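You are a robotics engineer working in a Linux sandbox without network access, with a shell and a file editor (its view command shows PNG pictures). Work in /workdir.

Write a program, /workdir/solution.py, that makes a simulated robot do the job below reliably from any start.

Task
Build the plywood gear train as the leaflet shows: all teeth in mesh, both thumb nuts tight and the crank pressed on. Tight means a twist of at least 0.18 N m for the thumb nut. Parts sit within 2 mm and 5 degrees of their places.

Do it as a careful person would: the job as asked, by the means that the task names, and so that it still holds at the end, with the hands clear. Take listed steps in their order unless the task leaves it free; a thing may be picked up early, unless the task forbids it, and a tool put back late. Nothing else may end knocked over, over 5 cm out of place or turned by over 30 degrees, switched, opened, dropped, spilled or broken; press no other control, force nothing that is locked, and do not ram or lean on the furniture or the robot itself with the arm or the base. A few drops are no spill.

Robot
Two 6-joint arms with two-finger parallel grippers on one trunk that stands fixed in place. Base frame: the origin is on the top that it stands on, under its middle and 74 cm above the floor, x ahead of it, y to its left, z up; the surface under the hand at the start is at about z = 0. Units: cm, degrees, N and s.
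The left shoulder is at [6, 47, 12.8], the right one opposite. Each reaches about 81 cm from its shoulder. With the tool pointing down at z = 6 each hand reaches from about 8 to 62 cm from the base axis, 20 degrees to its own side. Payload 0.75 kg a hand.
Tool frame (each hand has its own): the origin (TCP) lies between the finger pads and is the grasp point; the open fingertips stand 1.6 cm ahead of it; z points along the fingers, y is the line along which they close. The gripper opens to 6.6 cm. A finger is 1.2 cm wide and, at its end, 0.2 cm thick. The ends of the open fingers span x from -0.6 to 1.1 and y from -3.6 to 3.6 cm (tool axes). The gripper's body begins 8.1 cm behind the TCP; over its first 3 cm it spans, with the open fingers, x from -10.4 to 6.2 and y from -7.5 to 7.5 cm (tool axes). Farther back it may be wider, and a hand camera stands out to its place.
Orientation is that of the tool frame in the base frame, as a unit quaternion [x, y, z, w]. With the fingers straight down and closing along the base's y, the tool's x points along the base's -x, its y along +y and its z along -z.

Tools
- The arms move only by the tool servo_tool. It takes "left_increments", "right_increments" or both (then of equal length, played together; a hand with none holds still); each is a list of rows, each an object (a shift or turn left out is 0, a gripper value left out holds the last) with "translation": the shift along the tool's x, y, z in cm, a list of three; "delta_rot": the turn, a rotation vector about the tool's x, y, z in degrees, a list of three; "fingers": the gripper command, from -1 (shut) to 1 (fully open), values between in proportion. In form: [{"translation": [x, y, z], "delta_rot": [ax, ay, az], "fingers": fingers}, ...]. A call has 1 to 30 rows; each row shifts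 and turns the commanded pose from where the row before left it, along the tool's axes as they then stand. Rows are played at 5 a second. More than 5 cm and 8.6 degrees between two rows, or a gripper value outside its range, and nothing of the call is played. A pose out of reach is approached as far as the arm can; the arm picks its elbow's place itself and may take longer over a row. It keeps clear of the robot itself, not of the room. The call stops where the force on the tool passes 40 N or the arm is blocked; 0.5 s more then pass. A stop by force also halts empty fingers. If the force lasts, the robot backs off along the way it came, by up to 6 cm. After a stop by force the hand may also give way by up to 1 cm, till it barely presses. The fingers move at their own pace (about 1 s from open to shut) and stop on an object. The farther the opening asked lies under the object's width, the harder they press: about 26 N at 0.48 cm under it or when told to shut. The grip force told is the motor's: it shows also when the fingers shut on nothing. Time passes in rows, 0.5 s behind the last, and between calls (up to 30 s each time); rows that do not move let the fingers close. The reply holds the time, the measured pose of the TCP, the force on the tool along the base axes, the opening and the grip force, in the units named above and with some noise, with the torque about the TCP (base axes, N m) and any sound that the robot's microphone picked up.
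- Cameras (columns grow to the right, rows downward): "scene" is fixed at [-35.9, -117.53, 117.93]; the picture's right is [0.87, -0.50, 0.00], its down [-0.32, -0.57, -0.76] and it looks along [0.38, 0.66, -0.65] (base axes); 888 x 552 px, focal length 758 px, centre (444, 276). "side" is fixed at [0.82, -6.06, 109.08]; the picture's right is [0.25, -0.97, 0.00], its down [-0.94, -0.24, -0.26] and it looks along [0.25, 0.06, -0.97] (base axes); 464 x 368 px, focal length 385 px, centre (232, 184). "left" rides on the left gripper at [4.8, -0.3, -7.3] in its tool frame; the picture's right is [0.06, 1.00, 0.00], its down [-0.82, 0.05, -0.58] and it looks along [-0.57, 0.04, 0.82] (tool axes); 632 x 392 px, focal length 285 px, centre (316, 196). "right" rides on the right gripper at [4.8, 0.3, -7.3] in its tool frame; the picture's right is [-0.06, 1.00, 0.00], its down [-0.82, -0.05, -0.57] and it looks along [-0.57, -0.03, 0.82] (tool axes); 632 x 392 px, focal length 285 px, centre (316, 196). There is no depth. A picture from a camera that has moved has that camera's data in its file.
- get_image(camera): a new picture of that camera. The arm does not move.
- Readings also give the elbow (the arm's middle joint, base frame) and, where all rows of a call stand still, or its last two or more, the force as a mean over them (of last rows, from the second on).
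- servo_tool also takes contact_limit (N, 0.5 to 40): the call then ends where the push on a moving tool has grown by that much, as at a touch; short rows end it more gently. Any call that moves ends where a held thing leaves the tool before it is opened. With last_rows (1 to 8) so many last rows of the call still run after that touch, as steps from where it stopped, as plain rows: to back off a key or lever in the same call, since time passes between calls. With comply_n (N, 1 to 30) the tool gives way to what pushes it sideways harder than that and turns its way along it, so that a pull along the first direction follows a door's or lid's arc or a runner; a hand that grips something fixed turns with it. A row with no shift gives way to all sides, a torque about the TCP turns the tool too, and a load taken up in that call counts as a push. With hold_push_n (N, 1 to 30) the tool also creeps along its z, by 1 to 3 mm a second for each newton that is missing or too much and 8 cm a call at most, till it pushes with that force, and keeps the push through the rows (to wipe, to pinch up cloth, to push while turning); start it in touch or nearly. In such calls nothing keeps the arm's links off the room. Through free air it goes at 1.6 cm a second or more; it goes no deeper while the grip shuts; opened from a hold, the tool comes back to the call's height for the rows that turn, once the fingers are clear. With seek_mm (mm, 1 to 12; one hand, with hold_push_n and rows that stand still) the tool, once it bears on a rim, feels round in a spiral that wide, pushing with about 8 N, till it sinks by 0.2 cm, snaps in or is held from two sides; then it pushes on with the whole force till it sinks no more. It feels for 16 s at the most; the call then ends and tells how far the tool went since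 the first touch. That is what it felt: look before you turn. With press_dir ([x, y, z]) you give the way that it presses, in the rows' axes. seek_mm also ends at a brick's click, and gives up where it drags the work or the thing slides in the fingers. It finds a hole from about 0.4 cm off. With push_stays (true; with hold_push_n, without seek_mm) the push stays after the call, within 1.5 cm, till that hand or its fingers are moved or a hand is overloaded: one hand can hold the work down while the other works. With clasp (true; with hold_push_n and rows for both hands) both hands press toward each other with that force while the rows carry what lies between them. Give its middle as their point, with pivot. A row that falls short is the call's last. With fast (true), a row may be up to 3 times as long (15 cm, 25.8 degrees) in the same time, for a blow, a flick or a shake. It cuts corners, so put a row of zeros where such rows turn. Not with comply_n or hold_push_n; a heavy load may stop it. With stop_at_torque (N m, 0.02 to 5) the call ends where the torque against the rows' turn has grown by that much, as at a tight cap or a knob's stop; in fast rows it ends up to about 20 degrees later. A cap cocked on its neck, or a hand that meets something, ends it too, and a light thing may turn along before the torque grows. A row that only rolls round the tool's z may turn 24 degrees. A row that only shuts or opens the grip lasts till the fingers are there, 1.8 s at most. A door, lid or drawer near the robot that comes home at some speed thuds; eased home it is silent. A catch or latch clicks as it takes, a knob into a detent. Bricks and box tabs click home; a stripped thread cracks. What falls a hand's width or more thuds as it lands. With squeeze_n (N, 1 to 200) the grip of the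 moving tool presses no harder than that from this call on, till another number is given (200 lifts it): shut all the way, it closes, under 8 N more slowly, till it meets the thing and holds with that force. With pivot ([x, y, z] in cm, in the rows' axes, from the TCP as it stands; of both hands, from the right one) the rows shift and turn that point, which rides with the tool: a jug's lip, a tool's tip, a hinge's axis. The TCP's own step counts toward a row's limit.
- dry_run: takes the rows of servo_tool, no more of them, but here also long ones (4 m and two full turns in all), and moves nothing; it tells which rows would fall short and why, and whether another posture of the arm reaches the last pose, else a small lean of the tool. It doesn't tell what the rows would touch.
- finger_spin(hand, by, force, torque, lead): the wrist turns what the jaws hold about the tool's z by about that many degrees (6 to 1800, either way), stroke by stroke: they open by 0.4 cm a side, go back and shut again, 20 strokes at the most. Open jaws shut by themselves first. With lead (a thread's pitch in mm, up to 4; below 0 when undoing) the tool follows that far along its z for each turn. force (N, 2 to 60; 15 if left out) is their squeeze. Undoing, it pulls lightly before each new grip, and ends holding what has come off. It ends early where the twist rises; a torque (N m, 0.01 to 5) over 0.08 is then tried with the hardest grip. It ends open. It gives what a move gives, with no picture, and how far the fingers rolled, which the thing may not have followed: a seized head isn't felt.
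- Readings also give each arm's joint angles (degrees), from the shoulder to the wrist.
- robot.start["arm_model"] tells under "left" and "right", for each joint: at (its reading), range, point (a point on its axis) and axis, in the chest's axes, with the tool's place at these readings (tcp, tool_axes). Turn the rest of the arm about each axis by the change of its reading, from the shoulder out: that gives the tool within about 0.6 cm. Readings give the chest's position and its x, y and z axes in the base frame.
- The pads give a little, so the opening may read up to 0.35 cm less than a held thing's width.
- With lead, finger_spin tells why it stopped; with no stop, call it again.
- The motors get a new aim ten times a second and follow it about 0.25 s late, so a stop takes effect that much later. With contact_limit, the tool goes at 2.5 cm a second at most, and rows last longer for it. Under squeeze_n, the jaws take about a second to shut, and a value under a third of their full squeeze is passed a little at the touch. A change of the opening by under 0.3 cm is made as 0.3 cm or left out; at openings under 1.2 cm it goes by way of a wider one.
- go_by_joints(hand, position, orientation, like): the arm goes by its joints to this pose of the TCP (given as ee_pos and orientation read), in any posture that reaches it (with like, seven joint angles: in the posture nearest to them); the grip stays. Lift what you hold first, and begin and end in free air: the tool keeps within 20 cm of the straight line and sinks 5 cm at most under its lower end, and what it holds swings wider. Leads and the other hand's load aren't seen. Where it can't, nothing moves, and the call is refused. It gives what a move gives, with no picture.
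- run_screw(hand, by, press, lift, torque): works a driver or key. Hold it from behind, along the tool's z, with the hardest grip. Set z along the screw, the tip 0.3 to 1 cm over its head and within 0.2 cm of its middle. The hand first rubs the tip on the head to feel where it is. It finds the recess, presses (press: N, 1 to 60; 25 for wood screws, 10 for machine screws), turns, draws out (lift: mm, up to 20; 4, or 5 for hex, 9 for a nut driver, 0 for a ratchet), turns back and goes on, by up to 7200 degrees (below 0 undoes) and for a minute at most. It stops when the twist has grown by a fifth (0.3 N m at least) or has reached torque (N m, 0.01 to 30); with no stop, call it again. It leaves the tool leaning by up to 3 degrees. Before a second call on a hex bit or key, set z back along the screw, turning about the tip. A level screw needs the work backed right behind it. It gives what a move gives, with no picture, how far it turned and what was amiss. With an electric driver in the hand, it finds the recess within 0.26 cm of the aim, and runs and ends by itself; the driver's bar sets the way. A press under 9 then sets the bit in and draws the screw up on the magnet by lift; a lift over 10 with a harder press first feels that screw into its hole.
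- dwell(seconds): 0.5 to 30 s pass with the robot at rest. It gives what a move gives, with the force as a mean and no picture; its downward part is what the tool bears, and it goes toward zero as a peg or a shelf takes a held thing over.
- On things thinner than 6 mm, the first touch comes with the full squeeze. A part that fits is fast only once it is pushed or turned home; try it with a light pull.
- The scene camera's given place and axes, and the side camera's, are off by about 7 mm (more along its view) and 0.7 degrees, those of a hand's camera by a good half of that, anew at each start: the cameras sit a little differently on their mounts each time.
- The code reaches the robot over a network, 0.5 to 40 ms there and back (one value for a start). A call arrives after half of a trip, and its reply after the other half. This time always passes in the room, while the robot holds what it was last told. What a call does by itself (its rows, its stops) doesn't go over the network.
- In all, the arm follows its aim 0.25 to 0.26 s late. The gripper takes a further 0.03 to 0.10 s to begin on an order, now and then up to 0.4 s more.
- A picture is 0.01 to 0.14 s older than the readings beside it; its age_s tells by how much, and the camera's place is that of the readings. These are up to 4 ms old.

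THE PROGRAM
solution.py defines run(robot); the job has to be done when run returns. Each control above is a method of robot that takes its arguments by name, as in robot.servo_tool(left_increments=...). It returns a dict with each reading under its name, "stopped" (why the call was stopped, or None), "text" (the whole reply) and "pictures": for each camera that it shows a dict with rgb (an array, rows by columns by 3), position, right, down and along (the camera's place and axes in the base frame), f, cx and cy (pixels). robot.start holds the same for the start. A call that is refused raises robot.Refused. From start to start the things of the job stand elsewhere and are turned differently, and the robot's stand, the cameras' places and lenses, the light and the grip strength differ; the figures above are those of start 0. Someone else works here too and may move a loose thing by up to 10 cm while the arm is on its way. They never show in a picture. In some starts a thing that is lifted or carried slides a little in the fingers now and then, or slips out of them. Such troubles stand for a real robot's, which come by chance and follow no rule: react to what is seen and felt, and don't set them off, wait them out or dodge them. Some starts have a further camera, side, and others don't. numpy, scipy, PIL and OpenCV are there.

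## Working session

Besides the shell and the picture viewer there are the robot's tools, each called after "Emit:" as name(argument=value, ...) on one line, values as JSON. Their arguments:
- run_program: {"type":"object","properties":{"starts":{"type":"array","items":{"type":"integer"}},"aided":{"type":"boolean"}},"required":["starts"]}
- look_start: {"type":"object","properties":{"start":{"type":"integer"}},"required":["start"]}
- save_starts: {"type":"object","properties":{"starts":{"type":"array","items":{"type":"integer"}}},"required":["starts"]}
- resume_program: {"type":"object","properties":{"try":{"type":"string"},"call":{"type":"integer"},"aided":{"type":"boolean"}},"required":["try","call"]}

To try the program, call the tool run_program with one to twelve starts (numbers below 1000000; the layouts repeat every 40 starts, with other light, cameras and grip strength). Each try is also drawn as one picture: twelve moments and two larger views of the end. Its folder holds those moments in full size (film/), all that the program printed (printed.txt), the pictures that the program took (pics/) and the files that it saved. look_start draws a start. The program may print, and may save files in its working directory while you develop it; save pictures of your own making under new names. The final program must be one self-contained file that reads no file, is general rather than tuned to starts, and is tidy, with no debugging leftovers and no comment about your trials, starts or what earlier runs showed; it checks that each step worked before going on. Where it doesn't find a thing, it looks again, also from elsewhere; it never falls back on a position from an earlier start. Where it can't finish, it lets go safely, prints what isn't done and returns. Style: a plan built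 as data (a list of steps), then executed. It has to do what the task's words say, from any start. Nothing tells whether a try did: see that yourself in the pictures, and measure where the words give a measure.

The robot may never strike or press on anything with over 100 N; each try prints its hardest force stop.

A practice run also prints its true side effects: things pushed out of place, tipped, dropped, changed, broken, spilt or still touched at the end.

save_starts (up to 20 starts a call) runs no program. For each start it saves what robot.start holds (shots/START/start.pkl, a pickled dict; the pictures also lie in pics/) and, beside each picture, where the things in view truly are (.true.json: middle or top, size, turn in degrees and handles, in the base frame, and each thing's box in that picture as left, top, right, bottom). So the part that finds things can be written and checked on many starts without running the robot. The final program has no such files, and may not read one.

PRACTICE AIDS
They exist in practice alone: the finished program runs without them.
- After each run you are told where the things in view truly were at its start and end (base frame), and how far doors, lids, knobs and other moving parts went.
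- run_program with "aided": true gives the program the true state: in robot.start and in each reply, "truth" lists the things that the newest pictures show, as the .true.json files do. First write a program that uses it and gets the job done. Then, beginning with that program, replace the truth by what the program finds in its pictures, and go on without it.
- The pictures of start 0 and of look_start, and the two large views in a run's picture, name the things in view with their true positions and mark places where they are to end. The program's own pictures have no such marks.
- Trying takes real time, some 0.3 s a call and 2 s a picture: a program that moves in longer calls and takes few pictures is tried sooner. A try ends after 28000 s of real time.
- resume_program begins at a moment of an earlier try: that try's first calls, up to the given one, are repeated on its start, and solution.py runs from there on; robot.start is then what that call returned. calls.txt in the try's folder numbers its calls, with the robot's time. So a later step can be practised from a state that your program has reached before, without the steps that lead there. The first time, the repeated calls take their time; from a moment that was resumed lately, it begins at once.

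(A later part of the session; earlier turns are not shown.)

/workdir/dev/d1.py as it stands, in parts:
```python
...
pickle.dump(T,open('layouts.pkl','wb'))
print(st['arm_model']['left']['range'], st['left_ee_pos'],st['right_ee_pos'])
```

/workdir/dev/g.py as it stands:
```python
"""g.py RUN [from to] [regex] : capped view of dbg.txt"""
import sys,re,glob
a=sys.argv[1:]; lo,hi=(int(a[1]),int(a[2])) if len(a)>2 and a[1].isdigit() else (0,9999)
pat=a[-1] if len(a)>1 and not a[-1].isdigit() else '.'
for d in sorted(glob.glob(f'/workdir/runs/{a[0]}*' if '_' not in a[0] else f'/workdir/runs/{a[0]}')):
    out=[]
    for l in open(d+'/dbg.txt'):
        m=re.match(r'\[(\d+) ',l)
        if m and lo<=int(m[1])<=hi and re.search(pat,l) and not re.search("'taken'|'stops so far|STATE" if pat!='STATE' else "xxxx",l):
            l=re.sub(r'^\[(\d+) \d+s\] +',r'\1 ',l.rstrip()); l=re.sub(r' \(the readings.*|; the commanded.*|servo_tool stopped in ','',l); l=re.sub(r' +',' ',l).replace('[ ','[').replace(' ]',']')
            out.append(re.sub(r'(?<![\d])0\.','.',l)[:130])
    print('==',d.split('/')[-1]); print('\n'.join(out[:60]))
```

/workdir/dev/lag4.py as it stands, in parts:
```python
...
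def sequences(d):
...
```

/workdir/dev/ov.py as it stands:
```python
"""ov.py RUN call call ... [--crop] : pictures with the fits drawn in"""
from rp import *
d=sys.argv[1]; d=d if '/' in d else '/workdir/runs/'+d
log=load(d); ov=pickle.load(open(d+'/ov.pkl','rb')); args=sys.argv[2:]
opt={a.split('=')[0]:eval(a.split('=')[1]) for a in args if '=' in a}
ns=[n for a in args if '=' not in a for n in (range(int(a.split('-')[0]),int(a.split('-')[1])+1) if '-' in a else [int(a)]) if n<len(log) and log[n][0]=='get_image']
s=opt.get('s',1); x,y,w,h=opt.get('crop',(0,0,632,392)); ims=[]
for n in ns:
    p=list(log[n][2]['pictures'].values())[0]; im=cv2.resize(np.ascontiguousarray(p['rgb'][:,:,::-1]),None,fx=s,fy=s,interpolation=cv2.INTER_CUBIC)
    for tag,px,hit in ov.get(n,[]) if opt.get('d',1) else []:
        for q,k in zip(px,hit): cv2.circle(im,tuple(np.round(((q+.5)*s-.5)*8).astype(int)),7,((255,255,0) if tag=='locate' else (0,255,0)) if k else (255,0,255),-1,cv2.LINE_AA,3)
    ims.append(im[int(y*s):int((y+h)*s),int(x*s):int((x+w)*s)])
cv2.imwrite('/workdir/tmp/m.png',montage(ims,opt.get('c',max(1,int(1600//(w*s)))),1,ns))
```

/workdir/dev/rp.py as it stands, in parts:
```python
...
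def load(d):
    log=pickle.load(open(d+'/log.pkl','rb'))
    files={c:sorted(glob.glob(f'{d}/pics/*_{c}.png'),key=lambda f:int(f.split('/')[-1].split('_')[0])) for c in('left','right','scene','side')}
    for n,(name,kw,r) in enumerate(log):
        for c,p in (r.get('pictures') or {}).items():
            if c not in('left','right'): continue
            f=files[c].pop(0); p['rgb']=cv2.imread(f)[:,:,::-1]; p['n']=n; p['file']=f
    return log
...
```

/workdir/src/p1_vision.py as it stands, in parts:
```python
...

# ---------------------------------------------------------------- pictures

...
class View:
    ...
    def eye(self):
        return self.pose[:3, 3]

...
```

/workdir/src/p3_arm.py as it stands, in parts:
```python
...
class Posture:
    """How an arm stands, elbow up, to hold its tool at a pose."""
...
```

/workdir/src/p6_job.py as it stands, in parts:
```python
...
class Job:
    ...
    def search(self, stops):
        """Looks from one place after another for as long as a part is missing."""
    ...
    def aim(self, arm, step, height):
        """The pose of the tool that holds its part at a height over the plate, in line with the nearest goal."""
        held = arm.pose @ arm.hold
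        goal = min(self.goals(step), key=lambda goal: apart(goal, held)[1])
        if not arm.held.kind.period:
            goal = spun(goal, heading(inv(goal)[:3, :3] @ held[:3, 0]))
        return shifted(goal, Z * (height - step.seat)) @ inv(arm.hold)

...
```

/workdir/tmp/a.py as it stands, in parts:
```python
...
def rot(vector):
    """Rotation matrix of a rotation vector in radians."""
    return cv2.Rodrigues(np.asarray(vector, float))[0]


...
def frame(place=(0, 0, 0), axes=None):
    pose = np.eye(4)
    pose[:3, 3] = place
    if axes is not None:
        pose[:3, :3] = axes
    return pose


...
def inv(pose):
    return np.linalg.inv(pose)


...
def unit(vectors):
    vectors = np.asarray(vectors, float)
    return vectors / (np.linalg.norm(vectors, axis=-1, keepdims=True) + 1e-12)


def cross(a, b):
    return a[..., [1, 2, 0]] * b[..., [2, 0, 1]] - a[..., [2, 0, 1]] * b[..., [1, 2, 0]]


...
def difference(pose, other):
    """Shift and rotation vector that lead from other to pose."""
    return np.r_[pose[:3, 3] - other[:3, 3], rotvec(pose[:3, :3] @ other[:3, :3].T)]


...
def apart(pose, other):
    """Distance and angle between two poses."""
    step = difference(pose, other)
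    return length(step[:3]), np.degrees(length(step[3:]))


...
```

```bash
cd /workdir/dev; cat > lag6.py <<'E'
from lag4 import *
for run,a,b in (('023_start16',203,225),('023_start8',83,101),('023_start12',241,251)):
    L=pickle.load(open(f'/workdir/runs/{run}/log.pkl','rb')); aim=None; print(run)
    for i in range(a,b):
        n,kw,r=L[i]
        if n!='servo_tool': continue
        s='left' if 'left_increments' in kw else 'right'; sh=np.array([6,47 if s=='left' else -47,12.8])
        P=frame(r[s+'_ee_pos'],Rotation.from_quat(r[s+'_orientation']).as_matrix()); J=Posture(sh,P).jacobian
        rad=unit((P[:3,3]-sh)*(1,1,0)); side=cross(Z,rad); f=lambda d:np.array([d[:3]@rad,d[2],np.degrees(d[3:]@side)])
        if aim is None: aim=P; P0=P; continue
        steps=[]
        for row in kw[s+'_increments']:
            a0=aim; aim=aim@frame(row.get('translation',(0,0,0)),rot(np.radians(row.get('delta_rot',(0,0,0))))); v=f(difference(aim,a0)).round(2)
            if steps and np.abs(steps[-1][1]-v).max()<.015: steps[-1][0]+=1
            else: steps.append([1,v])
        print(i,'lag6 %5.2f'%np.degrees(np.linalg.solve(J,difference(aim,P)))[4],'moved',f(difference(P,P0)),'rows',' '.join(f'{k}x{v}' for k,v in steps[-3:])); P0=P
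E
python lag6.py
```

```text
023_start16
205 lag6  0.18 moved [ 0.55 -0.12 -1.53] rows 1x[ 0.37 -0.43 -0.89]
207 lag6  0.12 moved [ 0.25 -0.42 -0.26] rows 1x[ 0.08  0.   -0.22] 3x[-0.04 -0.17  0.11]
208 lag6  0.09 moved [-0.23 -0.02  0.41] rows 8x[ 0.03  0.18 -0.21] 2x[-0.18 -0.05  0.29]
209 lag6 -0.29 moved [-0.09  0.03  0.15] rows 2x[ 0.11  0.11 -0.28] 1x[-0.13 -0.07  0.17]
210 lag6  0.05 moved [ 0.19  0.2  -0.67] rows 1x[ 0.07  0.15 -0.14] 1x[-0.04 -0.1   0.02]
211 lag6  0.64 moved [-0.08 -0.15 -0.1 ] rows 2x[ 0.08  0.1  -0.19] 2x[-0.12 -0.15  0.29]
212 lag6 -0.04 moved [-0.11 -0.79  0.93] rows 7x[ 0.03 -0.17  0.09] 4x[-0.04 -0.15  0.2 ]
213 lag6 -0.83 moved [ 0.03 -0.06 -0.  ] rows 1x[-0.  0. -0.] 3x[-0.01 -0.14 -0.01]
214 lag6 -0.72 moved [ 0.   -0.01  0.  ] rows 3x[ 0.03  0.14 -0.03] 2x[-0.03 -0.18  0.03]
216 lag6 -0.16 moved [ 0.27  1.28 -0.72] rows 1x[ 0.52  2.43 -2.28] 2x[-0.04  0.39 -0.13]
218 lag6  0.10 moved [-0.03 -0.14 -1.13] rows 1x[-0.   -0.11  0.12] 4x[-0.09 -0.14 -0.05]
219 lag6  0.16 moved [-0.34 -0.09  0.51] rows 2x[ 0.08  0.07 -0.14] 3x[-0.11 -0.14  0.28]
220 lag6  0.10 moved [-0.02 -0.69  0.61] rows 6x[ 0.01 -0.19  0.16] 2x[ 0.01 -0.16  0.14]
221 lag6  0.23 moved [ 0.39  0.67 -0.92] rows 9x[ 0.05  0.17 -0.23] 2x[ 0.01  0.19 -0.1 ]
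222 lag6  0.68 moved [-0.18  0.05 -0.11] rows 2x[-0.04 -0.06  0.11] 3x[-0.12 -0.1   0.24]
223 lag6  0.64 moved [-0.03 -0.6   0.41] rows 6x[ 0.02 -0.18  0.12] 4x[-0.04 -0.15  0.21]
224 lag6  0.88 moved [ 0.04 -0.74 -0.21] rows 2x[ 0.12  0.   -0.34] 4x[-0.03 -0.15  0.1 ]
023_start8
86 lag6  0.46 moved [-0.07 -0.54 -0.04] rows 2x[ 0.15  0.11 -0.24] 5x[-0.08 -0.15  0.16]
87 lag6  0.68 moved [-0.13 -0.23  0.5 ] rows 2x[ 0.12  0.09 -0.26] 3x[-0.12 -0.06  0.29]
88 lag6  0.68 moved [-0.08  0.21 -0.25] rows 5x[ 0.06  0.16 -0.31] 2x[-0.12  0.02  0.17]
89 lag6  0.61 moved [-0.07 -0.13  0.26] rows 4x[ 0.05 -0.15  0.1 ] 2x[-0.08 -0.08  0.3 ]
90 lag6  0.36 moved [-0.05 -0.15  0.41] rows 1x[ 0.1   0.01 -0.28] 1x[-0.09 -0.03  0.3 ]
91 lag6  0.03 moved [ 0.35 -0.2  -0.87] rows 1x[ 0.12 -0.1  -0.2 ] 4x[-0.   -0.15 -0.02]
92 lag6  0.11 moved [ 0.01  0.01 -0.35] rows 3x[ 0.1   0.09 -0.18] 4x[-0.09 -0.15  0.2 ]
93 lag6  0.13 moved [0.02 0.   0.21] rows 3x[ 0.09  0.15 -0.22] 4x[-0.09 -0.15  0.3 ]
95 lag6  0.41 moved [0.02 1.04 0.05] rows 1x[ 0.93  2.7  -3.39] 1x[-0.22  0.37  0.42]
97 lag6  0.38 moved [ 0.12 -0.47 -0.2 ] rows 6x[-0.01 -0.17  0.19] 5x[-0.08 -0.15  0.15]
98 lag6  0.37 moved [-0.21 -0.09  0.72] rows 2x[ 0.13  0.12 -0.26] 3x[-0.17 -0.1   0.41]
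99 lag6  0.58 moved [ 0.01 -0.01 -0.62] rows 6x[ 0.08  0.15 -0.31] 2x[-0.16 -0.09  0.14]
100 lag6  0.60 moved [-0.16 -0.09  0.35] rows 2x[ 0.11  0.06 -0.28] 2x[-0.17 -0.08  0.4 ]
023_start12
244 lag6  0.16 moved [-0.17 -0.11  0.19] rows 7x[ 0.02  0.19 -0.15] 2x[-0.01  0.03 -0.13]
245 lag6 -0.42 moved [-0.12  0.01  0.41] rows 1x[-0.06  0.02  0.19] 2x[ 0.07  0.08 -0.25]
246 lag6  0.22 moved [ 0.05  0.13 -0.49] rows 2x[-0.11  0.03  0.34] 2x[ 0.13  0.08 -0.43]
247 lag6 -0.17 moved [ 0.4   0.52 -0.9 ] rows 3x[ 0.09  0.12 -0.19] 2x[ 0.1   0.02 -0.28]
248 lag6 -0.17 moved [ 0.04  0.05 -0.09] rows 1x[0. 0. 0.]
249 lag6 -0.11 moved [ 0.01  0.03 -0.07] rows 3x[0. 0. 0.]
250 lag6 -0.13 moved [ 0.05  0.03 -0.07] rows 1x[0. 0. 0.]
```

```bash
cd /workdir/dev; cat > lag7.py <<'E'
from lag4 import *
for q in sequences('/workdir/runs/023_start16'):
    if not 190<=q[0]['i']<=210: continue
    L=pickle.load(open('/workdir/runs/023_start16/log.pkl','rb'))
    for a,c in zip(q,q[1:17]): print(c['i'],np.subtract(c['q'],a['q'])[[1,3,5]],c['mot'][[1,2,4]],'daim',c['daim'][[1,2,4]],L[c['i']][2]['right_orientation'],L[c['i']][2]['right_ee_pos'])
    print(L[210][2]['pictures'].keys() if 'pictures' in L[210][2] else '', L[215][2]['pictures']['right'])
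E
python lag7.py
```

```text
207 [ 0.5  0.  -0.8] [ 0.51 -0.08 -0.68] daim [ 0.16  0.7  -0.75] [-0.6, 0.8, -0.001, 0.016] [30.01, 0.05, 9.93]
208 [-0.2  0.4  0.3] [-0.21  0.41  0.21] daim [-1.6   0.3   0.19] [-0.602, 0.799, -0.003, 0.013] [29.91, -0.16, 9.91]
209 [0.  0.  0.2] [-0.1   0.11  0.14] daim [-0.16  0.01 -0.24] [-0.602, 0.798, -0.004, 0.012] [29.89, -0.25, 9.94]
210 [-0.3  0.  -0.5] [-0.15 -0.1  -0.41] daim [-0.06  0.01 -0.08] [-0.602, 0.798, -0.001, 0.017] [29.96, -0.07, 10.14]
211 [-0.2  0.6 -0.5] [-0.22  0.68 -0.56] daim [0.01 0.16 0.03] [-0.602, 0.798, -0.001, 0.018] [29.91, -0.13, 9.99]
212 [0.8 0.2 0. ] [0.79 0.13 0.01] daim [ 1.94  0.12 -0.64] [-0.603, 0.798, -0.003, 0.01] [29.85, -0.22, 9.2]
213 [ 0.1 -0.1 -0.1] [ 0.1  -0.05 -0.04] daim [ 0.02  0.77 -0.82] [-0.602, 0.799, -0.003, 0.01] [29.88, -0.2, 9.14]
214 [0. 0. 0.] [ 0.01 -0.01 -0.01] daim [-0.   -0.14  0.1 ] [-0.602, 0.799, -0.003, 0.01] [29.87, -0.19, 9.13]
216 [-0.4 -1.8  1.5] [-0.29 -1.93  1.5 ] daim [-1.97 -2.67  2.09] [-0.602, 0.798, -0.001, 0.016] [29.97, 0.06, 10.41]
218 [-0.9  1.9 -2.1] [-0.96  1.97 -2.14] daim [-0.72  2.52 -1.88] [-0.602, 0.798, 0.003, 0.025] [29.99, 0.02, 10.27]
219 [-0.4  0.8  0.1] [-0.36  0.79  0.09] daim [0.14 0.28 0.13] [-0.602, 0.798, 0.003, 0.02] [29.78, -0.26, 10.18]
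220 [ 0.7  0.2 -0.2] [ 0.69  0.12 -0.2 ] daim [ 1.74 -0.26 -0.23] [-0.604, 0.797, -0.001, 0.016] [29.85, -0.32, 9.49]
221 [ 0.  -1.2  0.3] [-0.03 -1.22  0.32] daim [-1.36 -1.32  0.45] [-0.604, 0.796, 0.003, 0.023] [29.99, 0.05, 10.16]
222 [-0.5  0.8 -0.4] [-0.52  0.81 -0.38] daim [-0.14  1.03  0.06] [-0.6, 0.8, 0.003, 0.024] [29.91, -0.11, 10.21]
223 [ 0.5  0.2 -0.3] [ 0.46  0.33 -0.39] daim [ 1.77  0.2  -0.41] [-0.602, 0.798, 0.003, 0.02] [29.86, -0.12, 9.61]
224 [ 0.1  1.3 -1.6] [ 0.21  1.08 -1.49] daim [ 0.24  0.74 -1.25] [-0.602, 0.798, 0.003, 0.022] [29.88, -0.09, 8.87]
dict_keys([]) {'position': array([28.13, -4.7 , 16.36]), 'right': array([-0.94,  0.33, -0.02]), 'down': array([0.26, 0.77, 0.58]), 'along': array([ 0.21,  0.55, -0.81]), 'f': 284.8, 'cx': 316.0, 'cy': 196.0, 'age_s': 0.086}
```

```bash
cd /workdir/dev; cat > ik1.py <<'E'
from lag import *
import glob,re,itertools
def sequences(d):
    L=pickle.load(open(d+'/log.pkl','rb')); aim={}; last={}; seqs=[]; cur={}; free=set()
    for l in open(d+'/dbg.txt'):
        m=re.match(r'\[(\d+) \d+s\] +settle ',l)
        if m: free|={int(m[1])+1}
    for i,(n,kw,r) in enumerate(L):
        if n!='servo_tool' or 'refused' in r: continue
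        s='left' if 'left_increments' in kw else 'right'; sh=np.array([6,47 if s=='left' else -47,12.8])
        P=frame(r[s+'_ee_pos'],Rotation.from_quat(r[s+'_orientation']).as_matrix()); po=Posture(sh,P); J=po.jacobian
        new=s not in aim or r['stopped'] or len(kw)>1 or apart(P,last[s])[0]>8 or apart(P,last[s])[1]>20
        rows=[frame(row.get('translation',(0,0,0)),rot(np.radians(row.get('delta_rot',(0,0,0))))) for row in kw[s+'_increments']]
        if new:
            aim[s]=P; cur[s]=[]; seqs.append(cur[s])
            for T in rows[::-1]: aim[s]=aim[s]@inv(T)
        steps=[]
        for T in rows: a0=aim[s]; aim[s]=a0@T; steps.append(difference(aim[s],a0))
        Jw=J[:3]+cross(J[3:].T,-20*P[:3,2]).T
        tau=(Jw.T@np.array(r[s+'_contact_force'])/100)[:3]
        cur[s].append(dict(i=i,free=i in free,lag=np.degrees(np.linalg.solve(J,difference(aim[s],P))),steps=np.array(steps[-3:] if new else steps),J=J,tau=tau,mot=None if new else np.degrees(np.linalg.solve(J,difference(P,last[s]))),play=np.degrees(po.play)))
        last[s]=P
    out=[]
    for q in seqs:
        k=[n for n,c in enumerate(q) if c['free']]
        if len(k)>=3: out.append(q[:k[-1]+1])
    return out
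SC=np.r_[[.01]*3,[1]*3]
def simulate(q,w,lam,tp,tr,ticks=2,iters=30,least=0):
    e=np.zeros(6); res=[]
    for c in q:
        J=c['J']*SC[:,None]; W=np.r_[[1]*3,[w]*3]; A=J*W[:,None]
        K=np.eye(6)-J@A.T@np.linalg.solve(A@A.T+lam**2*np.eye(6),np.diag(W))
        for s in list(c['steps']*SC/ticks):
            for _ in range(ticks):
                e=e+s
                for n in range(iters):
                    if n>=least and e[:3]@e[:3]<tp*tp and e[3:]@e[3:]<tr*tr: break
                    e=K@e
        res.append(np.degrees(np.linalg.solve(J,e)))
    return np.array(res)
def score(S,*a,**k):
    R=[]
    for q in S:
        r=np.array([c['lag'] for c in q])-(simulate(q,*a,**k) if a else 0); r=r[[c['free'] for c in q]]; R.append(r-r.mean(0))
    return np.vstack(R).std(0)
if __name__=='__main__':
    S=[q for d in sorted(glob.glob('/workdir/runs/023*')) for q in sequences(d)]; pickle.dump(S,open('/workdir/tmp/S.pkl','wb')); print(len(S)); S=S[::3]
    print('none',score(S)); out=[]
    for w,lam,tp,tr in itertools.product((.03,.1,.3,1),(.01,.03,.1),(1e-4,5e-4,1e-3),(.003,.01)):
        out.append((score(S,w,lam,tp,tr),w,lam,tp,tr))
    for o in sorted(out,key=lambda o:o[0][4])[:12]: print(*o)
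E
time python ik1.py
```

```text
162
none [0.11 0.5  0.33 0.12 0.21 0.21]
[0.11 0.49 0.29 0.12 0.2  0.2 ] 0.1 0.03 0.001 0.003
[0.11 0.48 0.29 0.11 0.2  0.19] 0.03 0.01 0.001 0.003
[0.11 0.47 0.27 0.12 0.2  0.2 ] 1 0.1 0.001 0.003
[0.11 0.48 0.26 0.12 0.2  0.2 ] 0.3 0.1 0.0005 0.003
[0.11 0.49 0.3  0.12 0.2  0.2 ] 0.03 0.01 0.0001 0.003
[0.11 0.49 0.3  0.12 0.2  0.2 ] 0.03 0.01 0.0001 0.01
[0.11 0.49 0.3  0.12 0.2  0.2 ] 0.03 0.01 0.0005 0.003
[0.11 0.49 0.3  0.12 0.21 0.2 ] 0.1 0.03 0.0005 0.003
[0.11 0.49 0.3  0.12 0.21 0.2 ] 0.1 0.03 0.0001 0.01
[0.11 0.49 0.3  0.12 0.21 0.2 ] 0.1 0.03 0.0001 0.003
[0.11 0.47 0.26 0.12 0.21 0.2 ] 0.3 0.1 0.0005 0.01
[0.11 0.46 0.26 0.12 0.21 0.2 ] 1 0.1 0.001 0.01
real	0m20.272s
user	0m20.051s
sys	0m0.188s
```

```bash
cd /workdir/dev; cat > ik2.py <<'E'
from lag import *
S=pickle.load(open('/workdir/tmp/S.pkl','rb'))
rows=[]
for q in S:
    F=[c for c in q if c['free'] and c['mot'] is not None]
    if len(F)<3: continue
    X=[]
    for c in F:
        js=np.degrees(np.linalg.solve(c['J'],c['steps'].T)).T; last=js[-1]; n=int((np.abs(js-last).max(1)<.02).sum())
        X.append(np.r_[c['lag'][[1,2,4]],c['tau'][1:],c['mot'][[1,2,4]],n*last[[1,2,4]],js.sum(0)[[1,2,4]]])
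    X=np.array(X); rows.append(X-X.mean(0))
X=np.vstack(rows); names='lag2 lag4 lag6 tau2 tau4 mot2 mot4 mot6 last2 last4 last6 aim2 aim4 aim6'.split()
print(len(X)); C=np.corrcoef(X.T)
for k in range(5): print(names[k],' '.join(f'{n}:{v:.2f}' for n,v in zip(names,C[k])))
for k,use in ((2,[3,4]),(2,[0,1,3,4]),(2,[8,9,10]),(2,list(range(8,14))),(2,list(range(5,14))),(1,[3,4]),(1,[2,3,4]),(0,[2,3,4])):
    b=np.linalg.lstsq(X[:,use],X[:,k],rcond=None)[0]; print(names[k],'~',' '.join(f'{v:.2f}{names[u]}' for u,v in zip(use,b)),'res %.2f of %.2f'%((X[:,k]-X[:,use]@b).std(),X[:,k].std()))
E
python ik2.py
```

```text
816
lag2 lag2:1.00 lag4:-0.33 lag6:0.15 tau2:-0.93 tau4:0.03 mot2:0.60 mot4:-0.25 mot6:0.15 last2:0.65 last4:-0.30 last6:0.17 aim2:0.58 aim4:-0.26 aim6:0.16
lag4 lag2:-0.33 lag4:1.00 lag6:-0.55 tau2:0.17 tau4:-0.64 mot2:-0.18 mot4:0.47 mot6:-0.39 last2:-0.24 last4:0.65 last6:-0.57 aim2:-0.28 aim4:0.66 aim6:-0.49
lag6 lag2:0.15 lag4:-0.55 lag6:1.00 tau2:0.09 tau4:0.04 mot2:-0.05 mot4:0.06 mot6:-0.03 last2:0.10 last4:-0.23 last6:0.39 aim2:0.15 aim4:-0.16 aim6:0.31
tau2 lag2:-0.93 lag4:0.17 lag6:0.09 tau2:1.00 tau4:0.07 mot2:-0.59 mot4:0.27 mot6:-0.16 last2:-0.63 last4:0.25 last6:-0.09 aim2:-0.53 aim4:0.22 aim6:-0.10
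tau4 lag2:0.03 lag4:-0.64 lag6:0.04 tau2:0.07 tau4:1.00 mot2:0.17 mot4:-0.52 mot6:0.49 last2:0.02 last4:-0.51 last6:0.43 aim2:0.06 aim4:-0.57 aim6:0.39
lag6 ~ 0.01tau2 0.01tau4 res 0.23 of 0.23
lag6 ~ 0.46lag2 -0.60lag4 0.20tau2 -0.18tau4 res 0.13 of 0.23
lag6 ~ 0.07last2 0.24last4 0.37last6 res 0.20 of 0.23
lag6 ~ -0.14last2 0.22last4 0.46last6 0.08aim2 0.01aim4 -0.09aim6 res 0.20 of 0.23
lag6 ~ 0.09mot2 -0.00mot4 -0.85mot6 -0.12last2 0.14last4 1.05last6 0.03aim2 -0.02aim4 0.03aim6 res 0.10 of 0.23
lag4 ~ 0.05tau2 -0.27tau4 res 0.22 of 0.30
lag4 ~ -0.73lag6 0.06tau2 -0.27tau4 res 0.15 of 0.30
lag2 ~ 0.49lag6 -0.35tau2 0.06tau4 res 0.14 of 0.50
```

```bash
cd /workdir/dev; cat > ik3.py <<'E'
from lag import *
import glob
out=[]
for d in sorted(glob.glob('/workdir/runs/023*')):
    L=pickle.load(open(d+'/log.pkl','rb')); get=lambda r,s:frame(r[s+'_ee_pos'],Rotation.from_quat(r[s+'_orientation']).as_matrix())
    for s in('left','right'):
        aim=get(L[0][2],s); sh=np.array([6,47 if s=='left' else -47,12.8]); R=[]; P0=aim
        for i,(n,kw,r) in enumerate(L):
            if s+'_increments' not in kw: continue
            if r['stopped'] or len(kw)>1 or 'out of reach' in r['text']: break
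            steps=[]
            for row in kw[s+'_increments']:
                a0=aim; aim=aim@frame(row.get('translation',(0,0,0)),rot(np.radians(row.get('delta_rot',(0,0,0))))); steps.append(difference(aim,a0))
            P=get(r,s); J=Posture(sh,P).jacobian; Jw=J[:3]+cross(J[3:].T,-20*P[:3,2]).T
            R.append(dict(i=i,lag=np.degrees(np.linalg.solve(J,difference(aim,P))),cart=difference(aim,P),J=J,steps=np.array(steps),tau=(Jw.T@np.array(r[s+'_contact_force'])/100)[:3],P=P,mot=np.degrees(np.linalg.solve(J,difference(P,P0))),sh=sh)); P0=P
        A=np.array([c['lag'] for c in R]); out.append(R)
        print(d[-7:],s,len(R),'first',np.median(A[:len(A)//2],0),'second',np.median(A[len(A)//2:],0),'std',A.std(0))
pickle.dump(out,open('/workdir/tmp/G.pkl','wb'))
E
python ik3.py
```

```text
start12 left 123 first [ 0.1   0.1   0.27 -0.08  0.05 -0.16] second [-0.16 -0.59  0.42 -0.3  -0.26  0.19] std [0.3  0.83 0.59 0.54 0.41 0.52]
start12 right 92 first [ 0.11 -0.02  0.49  0.33 -0.34 -0.02] second [ 0.26  0.08  0.54  0.16 -0.42  0.22] std [0.31 0.66 0.48 0.49 0.38 0.42]
start13 left 119 first [-0.11  0.03  0.03  0.17  0.07 -0.24] second [-0.28 -0.51  0.63  0.23 -0.35 -0.56] std [0.36 0.84 0.66 0.84 0.47 0.82]
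start13 right 152 first [ 0.17 -0.04  0.16  0.06 -0.13  0.15] second [ 0.03  0.16  0.11  0.06 -0.09  0.03] std [0.25 0.7  0.54 0.51 0.35 0.4 ]
start14 left 236 first [ 0.03 -0.27  0.2  -0.7  -0.25  0.15] second [ 0.1  -1.14  0.48 -0.7  -0.44  0.36] std [0.22 0.74 0.47 0.34 0.4  0.37]
start14 right 83 first [ 0.05 -0.31 -0.1   0.9   0.07 -0.18] second [ 0.1  -0.77 -0.01  0.98  0.16 -0.29] std [0.31 0.82 0.52 0.31 0.32 0.35]
start16 left 115 first [0.17 0.04 0.22 0.02 0.03 0.17] second [ 0.23 -0.27  0.46 -0.12 -0.11  0.23] std [0.3  0.67 0.58 0.66 0.4  0.51]
start16 right 239 first [-0.07  0.11  0.43 -0.06 -0.25  0.15] second [ 0.15 -0.12  0.43 -0.34 -0.35  0.7 ] std [0.34 0.85 0.56 0.53 0.45 0.58]
_start7 left 151 first [-0.15 -0.11  0.63 -0.09 -0.48 -0.4 ] second [-0.24 -0.02  0.57 -0.26 -0.5  -0.39] std [0.26 0.76 0.51 0.41 0.33 0.39]
_start7 right 90 first [-0.31 -0.55  0.31  0.18 -0.12 -0.22] second [ 0.08  0.31  0.61  0.12 -0.16 -0.15] std [0.35 0.73 0.58 0.46 0.4  0.42]
_start8 left 72 first [ 0.1  -0.16  0.35 -0.66 -0.32  0.18] second [ 0.08 -0.31  0.64 -0.71 -0.31  0.19] std [0.29 0.67 0.48 0.27 0.32 0.27]
_start8 right 91 first [-0.04  0.41 -0.11 -0.21 -0.04  0.18] second [ 0.03  0.07  0.34 -0.02 -0.22 -0.26] std [0.39 0.77 0.57 0.46 0.45 0.56]
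```

```bash
cd /workdir; grep -h -E "STOPPED|HEARD" runs/*/dbg.txt | sed -E 's/^\[[0-9]+ [0-9]+s\] //; s/[0-9.]+/N/g' | cut -c1-170 | sort | uniq -c | sort -rn | head -20; echo; grep -E " hold " runs/0{18,21,22,23}*/dbg.txt | python -c "
import sys,re,numpy as np
for l in sys.stdin:
    m=re.search(r'hold (\d+) (\S+) \[(.*)\]',l); v=np.array(m[3].split(),float)
    if abs(v[2])>.3 or abs(v[0])>.3 or abs(v[4])>6: print(l.split('/')[1],l.split(':')[1][:12],m[1],m[2],v)
" | head -40
```

```text
    364 HEARD {'taken': ''}
    228 HEARD {'stops so far': 'N, the hardest at N N'}
     13 STOPPED servo_tool stopped in row N (right hand): the torque grew by the amount asked; the commanded pose is now the measured one
     11 STOPPED servo_tool stopped in row N (left hand): the torque grew by the amount asked; the commanded pose is now the measured one
      8 HEARD {'heard': 'snap'}
      5 STOPPED servo_tool stopped in row N (left hand): the force on the tool passed its limit at N N (the readings are from after the stop); the commanded pose is now the measu
      5 STOPPED finger_spin the arm has no room for the strokes
      4 STOPPED servo_tool stopped in row N (left hand): it sank and bears again, or is held from two sides; the commanded pose is now the measured one
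      3 STOPPED servo_tool stopped in row N (right hand): the force on the tool passed its limit at N N (the readings are from after the stop); the commanded pose is now the meas
      3 STOPPED servo_tool stopped in row N (left hand): the held thing left the tool; the commanded pose is now the measured one
      3 HEARD {'the left tool went since the first touch': [N, -N, -N], 'stops so far': 'N, the hardest at N N'}
      3 HEARD {'the left tool went since the first touch': [-N, N, -N], 'stops so far': 'N, the hardest at N N'}
      2 HEARD {'the left tool went since the first touch': [-N, N, -N]}
      1 STOPPED servo_tool stopped in row N (right hand): it sank and bears again, or is held from two sides; the commanded pose is now the measured one
      1 HEARD {'the right tool went since the first touch': [-N, -N, -N]}
      1 HEARD {'the left tool went since the first touch': [N, N, -N]}
      1 HEARD {'the left tool went since the first touch': [N, -N, N], 'stops so far': 'N, the hardest at N N'}
      1 HEARD {'the left tool went since the first touch': [-N, -N, N], 'stops so far': 'N, the hardest at N N'}
Traceback (most recent call last):
  File "<string>", line 4, in <module>
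    m=re.search(r'hold (\d+) (\S+) \[(.*)\]',l); v=np.array(m[3].split(),float)
                                                            ~^^^
TypeError: 'NoneType' object is not subscriptable
```

```bash
cd /workdir; grep -B6 -A3 "held thing left" runs/*/dbg.txt | cut -c6-150; grep -E "\] +hold " runs/0{18,21,22,23}*/dbg.txt | python -c "
import sys,re,numpy as np
np.set_printoptions(suppress=True)
for l in sys.stdin:
    m=re.search(r'hold (\d+) (\S+) \[(.*)\]',l); v=np.array(m[3].split(),float)
    if abs(v[2])>.3 or abs(v[0])>.3 or abs(v[4])>6: print(l.split('/')[1],l.split(':')[1][:12],m[1],m[2],v)
" | head -40
```

```text
018_start18/dbg.txt-[412 653s]   settle 0.359 [ 0.08 -0.25  0.23 -0.52 -0.27  0.  ]
018_start18/dbg.txt-[417 663s]   stroke 0.36 [0.31, -0.06, 0.28] 149 2.5 32.5
018_start18/dbg.txt-[419 668s]   settle 0.273 [ 0.04 -0.22  0.15 -0.36  0.06 -0.  ]
018_start18/dbg.txt-[420 670s]   settle 0.183 [-0.06 -0.17  0.01 -0.12  0.14  0.16]
018_start18/dbg.txt-[421 671s]   settle 0.168 [-0.03 -0.16  0.02 -0.2   0.06 -0.  ]
018_start18/dbg.txt-[422 672s]   settle 0.159 [ 0.03 -0.15  0.03 -0.27 -0.02 -0.16]
018_start18/dbg.txt:[426 681s] STOPPED servo_tool stopped in row 3 (left hand): the held thing left the tool; the commanded pose is now the measu
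018_start18/dbg.txt-[426 681s]   stroke 0.53 [-0.14, -0.04, -0.06] -69 0.0 25.7
018_start18/dbg.txt-[429 685s]   settle 2.514 [-1.57 -1.88  0.2  -2.35 -0.45 -2.11]
018_start18/dbg.txt-[430 691s]   settle 2.518 [-1.59 -1.86  0.21 -2.5  -0.46 -2.68]

018_start2/dbg.txt-[274 438s]   sink 0.64 [0.31 0.1 ] [-6.2 11.4  5.1]
018_start2/dbg.txt-[275 441s]   sink 0.64 [ 0.42 -0.05] [ 0.7 -0.1  7.3]
018_start2/dbg.txt-[276 441s] HEARD {'taken': ''}
018_start2/dbg.txt-[276 441s]   hold 259 0.97 [ 0.   -0.   -0.02  0.41  1.   -0.22]
018_start2/dbg.txt-[276 441s]   locate 210 0.87 [-0.01  0.04 -0.01 -0.12 -0.06 -0.02] [-0.15 -0.13]
018_start2/dbg.txt-[277 453s] HEARD {'the left tool went since the first touch': [0.33, 0.52, -1.6]}
018_start2/dbg.txt:[277 453s] STOPPED servo_tool stopped in row 8 (left hand): the held thing left the tool; the commanded pose is now the measur
018_start2/dbg.txt-[277 453s]   seek -1.43 [0.75 0.49] 0]]
018_start2/dbg.txt:stopped in row 8 (left hand): the held thing left the tool; the commanded pose is now the measured one
018_start2/dbg.txt-[278 453s] HEARD {'taken': ''}
018_start2/dbg.txt-[278 453s]   hold 35 0.23 [-0.11 -0.07  0.08 -0.06  1.71 -1.52]
018_start2/dbg.txt-[278 453s] TROUBLE the bridge is not in the hand as it should be

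018_start2/dbg.txt-[409 670s]   settle 0.261 [-0.17 -0.01 -0.19 -0.06  0.24 -0.  ]
018_start2/dbg.txt-[410 672s]   settle 0.24 [-0.13  0.06 -0.19  0.2   0.02  0.16]
018_start2/dbg.txt-[411 673s]   settle 0.09 [-0.05 -0.02 -0.07 -0.04 -0.08  0.  ]
018_start2/dbg.txt-[415 681s]   stroke 0.38 [0.17, 0.09, 0.11] 149 2.68 32.9
018_start2/dbg.txt-[417 685s]   settle 0.214 [-0.18 -0.02 -0.11 -0.12 -0.01 -0.  ]
018_start2/dbg.txt-[418 687s]   settle 0.143 [-0.1   0.03 -0.1   0.05 -0.16  0.16]
018_start2/dbg.txt:[422 695s] STOPPED servo_tool stopped in row 12 (left hand): the held thing left the tool; the commanded pose is now the measu
018_start2/dbg.txt-[422 695s]   stroke 0.87 [0.01, 0.11, -0.12] 147 0.0 26.2
018_start2/dbg.txt-[424 699s] HEARD {'stops so far': '1, the hardest at 52 N'}
018_start2/dbg.txt-[424 699s] STOPPED servo_tool stopped in row 9 (left hand): the force on the tool passed its limit at 52 N (the readings are f
018_start2 [146 238s]   172 0.83 [ 0.27  0.01 -0.2  -0.13  9.77 -0.07]
023_start16 [204 308s]   110 0.82 [-0.07 -0.01  0.44  0.32 -0.13  1.88]
023_start16 [226 338s]   129 0.91 [ 0.26  0.01 -0.05 -0.42  9.    0.3 ]
023_start16 [237 359s]   134 0.93 [ 0.26  0.   -0.14 -0.32  8.06 -0.55]
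023_start16 [239 360s]   134 0.92 [ 0.17 -0.   -0.08  0.09  6.21 -0.01]
023_start16 [250 381s]   127 0.88 [ 0.26 -0.01 -0.2   0.68  9.27  0.45]
023_start16 [263 402s]   116 0.78 [ 0.17  0.   -0.25 -0.29  8.22 -0.25]
023_start16 [265 403s]   102 0.65 [ 0.13  0.   -0.26 -0.72  7.62 -0.03]
023_start16 [276 424s]   61 0.44 [ 0.11 -0.01 -0.48 -0.97  9.3  -0.59]
023_start16 [280 433s]   76 0.54 [ 0.1  -0.01 -0.46 -0.78  9.69 -0.49]
```

```bash
cd /workdir/dev; python g.py 023_start16 368 444 'transfer|hold|sink|inspect|settle' | cut -c1-70 | awk '{printf "%s%s", $0, (NR%2? "  |  ":"\n")}'; python ov.py 023_start16 385-400 s=1.25 c=2
```

```text
== 023_start16  |  368 inspect 90 .89 [-.04 -.01 -.05 .14 -.14 -.]
368 transfer mount the bridge on the studs right 20 3.1 True  |  372 settle .138 [-.13 -.04 .05 .01 -.1 .42]
373 settle .158 [. .14 .09 .19 .11 .05]  |  374 settle .234 [-.16 -.04 -.26 -.2 .28 -.26]
375 settle .159 [-.13 -.03 -.09 -.51 .4 .16]  |  380 hold 247 .94 [-.02 -. -.02 .04 .1 -.02]
382 hold 257 .97 [-. -. . .01 -. -.01]  |  382 settle .275 [.14 -.14 .48 .2 -.07 .26]
383 settle .217 [.19 -.05 -.09 .04 -.04 .1]  |  384 settle .23 [.21 -.01 -.09 .11 -.12 .09]
385 settle .213 [.21 -. -.09 .2 -.19 -.01]  |  386 settle .214 [.21 -.01 -.09 .36 -.19 -.01]
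388 sink .68 [.25 .1] [3.3 4.1 11.7]  |  389 sink .68 [.25 .1] [.2 -.6 11.6]
390 sink .68 [.25 .1] [.7 .7 11.]  |  391 hold 258 .98 [.01 . -.01 .11 1.05 -.24]
393 hold 247 .94 [. -. -.01 .01 -.11 -.01]  |  393 settle .138 [-.01 -.11 -.08 -.55 .16 -.]
394 settle .137 [-.02 .04 .34 .4 -.21 .01]  |  395 settle .196 [-.03 -.17 -.1 -.31 .04 .14]
396 settle .117 [.09 .02 .09 .06 -.18 -.07]  |  397 settle .109 [.05 .05 .11 .24 -.01 -.12]
399 sink .64 [.09 .07] [3.3 4.5 10.6]  |  400 sink .63 [.09 .07] [-2.6 -6.9 9.6]
401 sink .63 [.1 .08] [2.5 2.3 13.4]  |  402 hold 246 .93 [. -. . .18 .63 -.12]
404 hold 250 .95 [-.01 -. .01 .03 -.08 -.01]  |  404 settle .287 [-.12 .02 .51 .03 -.21 .58]
405 settle .098 [-. -.08 -.09 -.13 -.29 .14]  |  406 settle .133 [-.08 .03 . -.03 .1 .22]
407 settle .122 [.05 .08 .03 .18 -.3 .14]  |  408 settle .145 [.09 .1 .03 .18 -.27 -.02]
410 sink .64 [-.01 .22] [3. 6.2 9.4]  |  411 sink .64 [-. .23] [1. -.3 10.2]
412 sink .64 [-.01 .22] [-5.2 -7.1 5.7]  |  413 hold 247 .94 [.01 -. -.01 .17 1.16 -.14]
415 hold 246 .94 [-. . -. .02 -.01 -.01]  |  415 settle .31 [.24 -.12 .4 .16 .08 -.09]
416 settle .302 [.17 -.24 -.09 .01 .24 -.06]  |  417 settle .36 [.32 -.07 -.02 .15 -.08 -.13]
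418 settle .399 [.35 -.02 -.02 .39 -.15 -.23]  |  419 settle .34 [.32 -.01 .01 .23 -. -.11]
421 sink .64 [.34 .1] [2.9 2.1 7.7]  |  422 sink .63 [.38 .16] [-.8 -1.1 8.5]
423 sink .63 [.37 .16] [-1.5 -4.3 7.7]  |  424 hold 248 .94 [.01 -. -. .1 1.09 -.12]
426 hold 246 .94 [-. . -. . -.15 -.]  |  426 settle .315 [.13 .03 .4 .13 -.32 .75]
427 settle .151 [-.03 -.11 .06 .21 .02 .33]  |  428 settle .195 [.09 -.02 .04 .21 -.17 .45]
429 settle .122 [.1 .02 .06 .3 -.02 .07]  |  430 settle .177 [.11 .11 .14 .22 .07 .09]
432 sink .09 [.08 -.04] [-.4 .5 2.9]  |  433 sink -.22 [.08 -.07] [1.9 2.7 3.1]
435 sink .14 [.05 -.02] [-.4 -1.9 11.7]  |  436 sink .13 [.04 -.02] [-3.4 -6.5 10.4]
437 sink .13 [.04 -.01] [-2.4 -6.7 10.3]  |  438 hold 232 .88 [.02 -. -.01 .25 2.01 .09]
440 sink .01 [.03 -.] [-1.7 -.3 6.3]  |  
```

View /workdir/tmp/m.png

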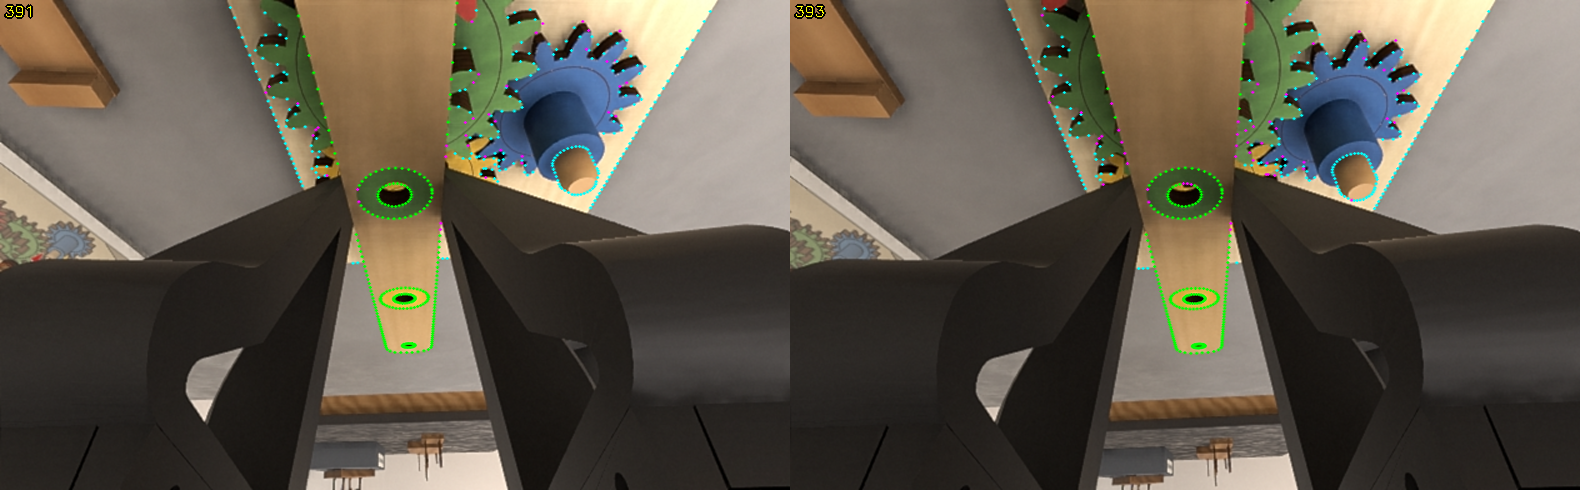

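```bash
cd /workdir/dev; cat > stall.py <<'E'
import sys,re,glob,numpy as np,collections
out=collections.defaultdict(list); ok=collections.defaultdict(list)
for d in sorted(g for a in sys.argv[1:] for g in glob.glob(f'/workdir/runs/{a}*')):
    name=None; prev=None
    for l in open(d+'/dbg.txt'):
        m=re.match(r'\[(\d+) (\d+)s\] +(\S+) ?(.*)',l)
        if not m: continue
        if m[3]=='transfer': name=re.search(r"(spacer|gear|pillar|bridge|nut|crank)",m[4])[1]
        if m[3]=='sink':
            v=np.array(re.sub(r'[\[\]]',' ',m[4]).split(),float)
            if prev is not None and int(m[1])==prev[0]+1 and abs(v[0]-prev[1][0])<.03 and not prev[2]: out[name].append(f'{v[0]:.2f}@{np.hypot(v[1],v[2]):.2f}'); prev=(int(m[1]),v,True); continue
            prev=(int(m[1]),v,prev is not None and prev[2] and int(m[1])==prev[0]+1)
for k,v in out.items(): print(k,' '.join(v))
E
python stall.py 018 021 022 023
```

```text
nut 0.62@0.13 0.61@0.02 0.66@0.17 0.61@0.27 0.65@0.13 0.39@0.23 0.63@0.06 0.61@0.04 0.55@0.21 0.56@0.23 0.61@0.15 0.41@0.26 0.02@0.08 0.45@0.24
bridge 0.05@0.17 0.64@0.33 0.65@0.37 0.64@0.35 0.15@0.20 0.65@0.28 0.66@0.35 0.14@0.06 0.68@0.27 0.63@0.11 0.64@0.23 0.63@0.41 0.13@0.04
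spacer 1.33@0.45
gear 0.42@0.44 0.02@0.02 1.21@0.09 0.00@0.08 0.04@0.08 1.58@0.25 1.58@0.19 1.59@0.30 1.51@0.28 0.44@0.44 0.43@0.41
crank 0.19@0.42
pillar 0.57@0.29 0.54@0.30 0.55@0.40
```

```bash
cd /workdir/dev; cat > ik4.py <<'E'
from lag import *
import glob,re,collections
out=collections.defaultdict(list)
for d in sorted(glob.glob(f'/workdir/runs/{sys.argv[1]}*')):
    L=pickle.load(open(d+'/log.pkl','rb')); S={}
    for l in open(d+'/dbg.txt'):
        m=re.match(r'\[(\d+) \d+s\] +settle (\S+) \[(.*)\]',l)
        if m: S[int(m[1])]=np.array(m[3].split(),float)
    for i,v in S.items():
        if i+1 not in S or L[i+1][0]!='servo_tool': continue
        n,kw,r=L[i+1]; s='left' if 'left_increments' in kw else 'right'; sh=np.array([6,47 if s=='left' else -47,12.8])
        P=frame(r[s+'_ee_pos'],Rotation.from_quat(r[s+'_orientation']).as_matrix()); J=Posture(sh,P).jacobian
        js=np.array([np.degrees(np.linalg.solve(J,difference(P@frame(row.get('translation',(0,0,0)),rot(np.radians(row.get('delta_rot',(0,0,0))))),P))) for row in kw[s+'_increments']])
        k=1
        while k<len(js) and np.abs(js[-k-1]-js[-1]).max()<.015: k+=1
        mot=js[-k:].sum(0); pre=js[:-k].sum(0); rad=unit((P[:3,3]-sh)*(1,1,0)); side=cross(Z,rad); w=S[i+1]
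        key=tuple('-' if abs(mot[j])<.03 else 'R' if abs(pre[j])>t and pre[j]*mot[j]>0 else 'c' for j,t in((1,.5),(2,.4)))
        out[key].append([v[:3]@rad,w[:3]@rad,v[:3]@side,w[:3]@side,v[2],w[2],np.hypot(*w[3:5]),w[5]])
print('q2 q4 n | rms radial before after | side before after | z before after | tilt yaw | slope')
for k,v in sorted(out.items()):
    v=np.array(v); print(k,len(v),np.sqrt((v**2).mean(0)),(v[:,0]@v[:,1]/(v[:,0]@v[:,0])).round(2),(v[:,2]@v[:,3]/(v[:,2]@v[:,2])).round(2))
E
python ik4.py 023
```

```text
q2 q4 n | rms radial before after | side before after | z before after | tilt yaw | slope
('-', '-') 102 [0.11 0.11 0.13 0.12 0.12 0.14 0.38 0.27] 0.6 0.8
('-', 'R') 40 [0.14 0.16 0.12 0.11 0.15 0.18 0.44 0.24] -0.05 0.81
('-', 'c') 102 [0.14 0.12 0.1  0.09 0.25 0.16 0.43 0.25] 0.5 0.71
('R', '-') 43 [0.09 0.12 0.12 0.11 0.22 0.19 0.4  0.27] 0.49 0.73
('R', 'R') 31 [0.12 0.13 0.14 0.11 0.34 0.18 0.39 0.28] 0.3 0.61
('R', 'c') 87 [0.15 0.14 0.12 0.09 0.33 0.23 0.46 0.23] 0.49 0.55
('c', '-') 71 [0.11 0.1  0.11 0.1  0.22 0.15 0.36 0.25] 0.58 0.76
('c', 'R') 35 [0.17 0.1  0.12 0.1  0.19 0.16 0.34 0.22] -0.18 0.55
('c', 'c') 144 [0.14 0.13 0.12 0.1  0.34 0.24 0.41 0.23] 0.65 0.7
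```

```bash
cd /workdir/dev; cat > ik5.py <<'E'
from lag import *
S=pickle.load(open('/workdir/tmp/S.pkl','rb'))
for j,name in ((0,'q1'),(3,'q5'),(4,'q6'),(5,'q7')):
    X=[]
    for q in S:
        for c in q:
            if c['free'] and c['mot'] is not None:
                js=np.degrees(np.linalg.solve(c['J'],c['steps'].T)).T; k=1
                while k<len(js) and np.abs(js[-k-1]-js[-1]).max()<.015: k+=1
                X.append([js[:-k,j].sum(),js[-k:,j].sum(),c['mot'][j]])
    X=np.array(X); print(name,'wanted -> got (median, spread), pre')
    for lo,hi in ((.03,.1),(.1,.2),(.2,.3),(.3,.45),(.45,.7),(.7,2)):
        k=(np.abs(X[:,1])>lo)&(np.abs(X[:,1])<=hi); s=np.sign(X[k,1])
        if k.sum()>3: print('  ',lo,hi,k.sum(),'want %.2f'%np.median(X[k,1]*s),'got',np.percentile(X[k,2]*s,[15,50,85]),'pre',np.percentile(X[k,0]*s,[15,50,85]))
E
python ik5.py
```

```text
q1 wanted -> got (median, spread), pre
   0.03 0.1 95 want 0.06 got [-0.01  0.03  0.1 ] pre [-0.06 -0.    0.  ]
   0.1 0.2 139 want 0.14 got [-0.02  0.02  0.14] pre [-0.16 -0.06  0.  ]
   0.2 0.3 108 want 0.24 got [0.   0.04 0.18] pre [-0.23 -0.08  0.25]
   0.3 0.45 40 want 0.34 got [-0.    0.05  0.2 ] pre [-0.35 -0.27  0.09]
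   0.45 0.7 13 want 0.51 got [0.01 0.16 0.27] pre [-0.5  -0.35  0.01]
q5 wanted -> got (median, spread), pre
   0.03 0.1 160 want 0.06 got [-0.06  0.04  0.2 ] pre [-0.09  0.    0.15]
   0.1 0.2 209 want 0.14 got [-0.05  0.04  0.25] pre [-0.17 -0.08  0.06]
   0.2 0.3 144 want 0.25 got [-0.02  0.08  0.28] pre [-0.27 -0.17  0.01]
   0.3 0.45 88 want 0.36 got [-0.01  0.13  0.27] pre [-0.38 -0.25  0.  ]
   0.45 0.7 50 want 0.55 got [0.03 0.29 0.59] pre [-0.55 -0.28 -0.03]
   0.7 2 9 want 0.88 got [-0.18  0.4   0.68] pre [-0.87 -0.72 -0.16]
q6 wanted -> got (median, spread), pre
   0.03 0.1 106 want 0.07 got [-0.18  0.06  0.32] pre [-0.09  0.05  0.24]
   0.1 0.2 131 want 0.14 got [-0.06  0.11  0.41] pre [-0.19 -0.03  0.15]
   0.2 0.3 120 want 0.24 got [-0.03  0.18  0.41] pre [-0.27 -0.02  0.15]
   0.3 0.45 136 want 0.37 got [-0.04  0.2   0.58] pre [-0.38 -0.19  0.07]
   0.45 0.7 111 want 0.57 got [0.06 0.36 0.74] pre [-0.56 -0.23  0.03]
   0.7 2 113 want 0.93 got [0.26 0.65 1.06] pre [-0.8  -0.28  0.03]
q7 wanted -> got (median, spread), pre
   0.03 0.1 74 want 0.06 got [-0.05  0.05  0.27] pre [-0.05  0.    0.48]
   0.1 0.2 118 want 0.15 got [-0.03  0.11  0.44] pre [-0.19 -0.04  0.27]
   0.2 0.3 112 want 0.25 got [-0.03  0.12  0.39] pre [-0.25  0.    0.44]
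   0.3 0.45 119 want 0.37 got [-0.02  0.14  0.37] pre [-0.36 -0.08  0.34]
   0.45 0.7 79 want 0.57 got [0.   0.23 0.62] pre [-0.57 -0.26  0.22]
   0.7 2 24 want 0.80 got [0.11 0.37 0.79] pre [-0.68 -0.23  0.03]
```

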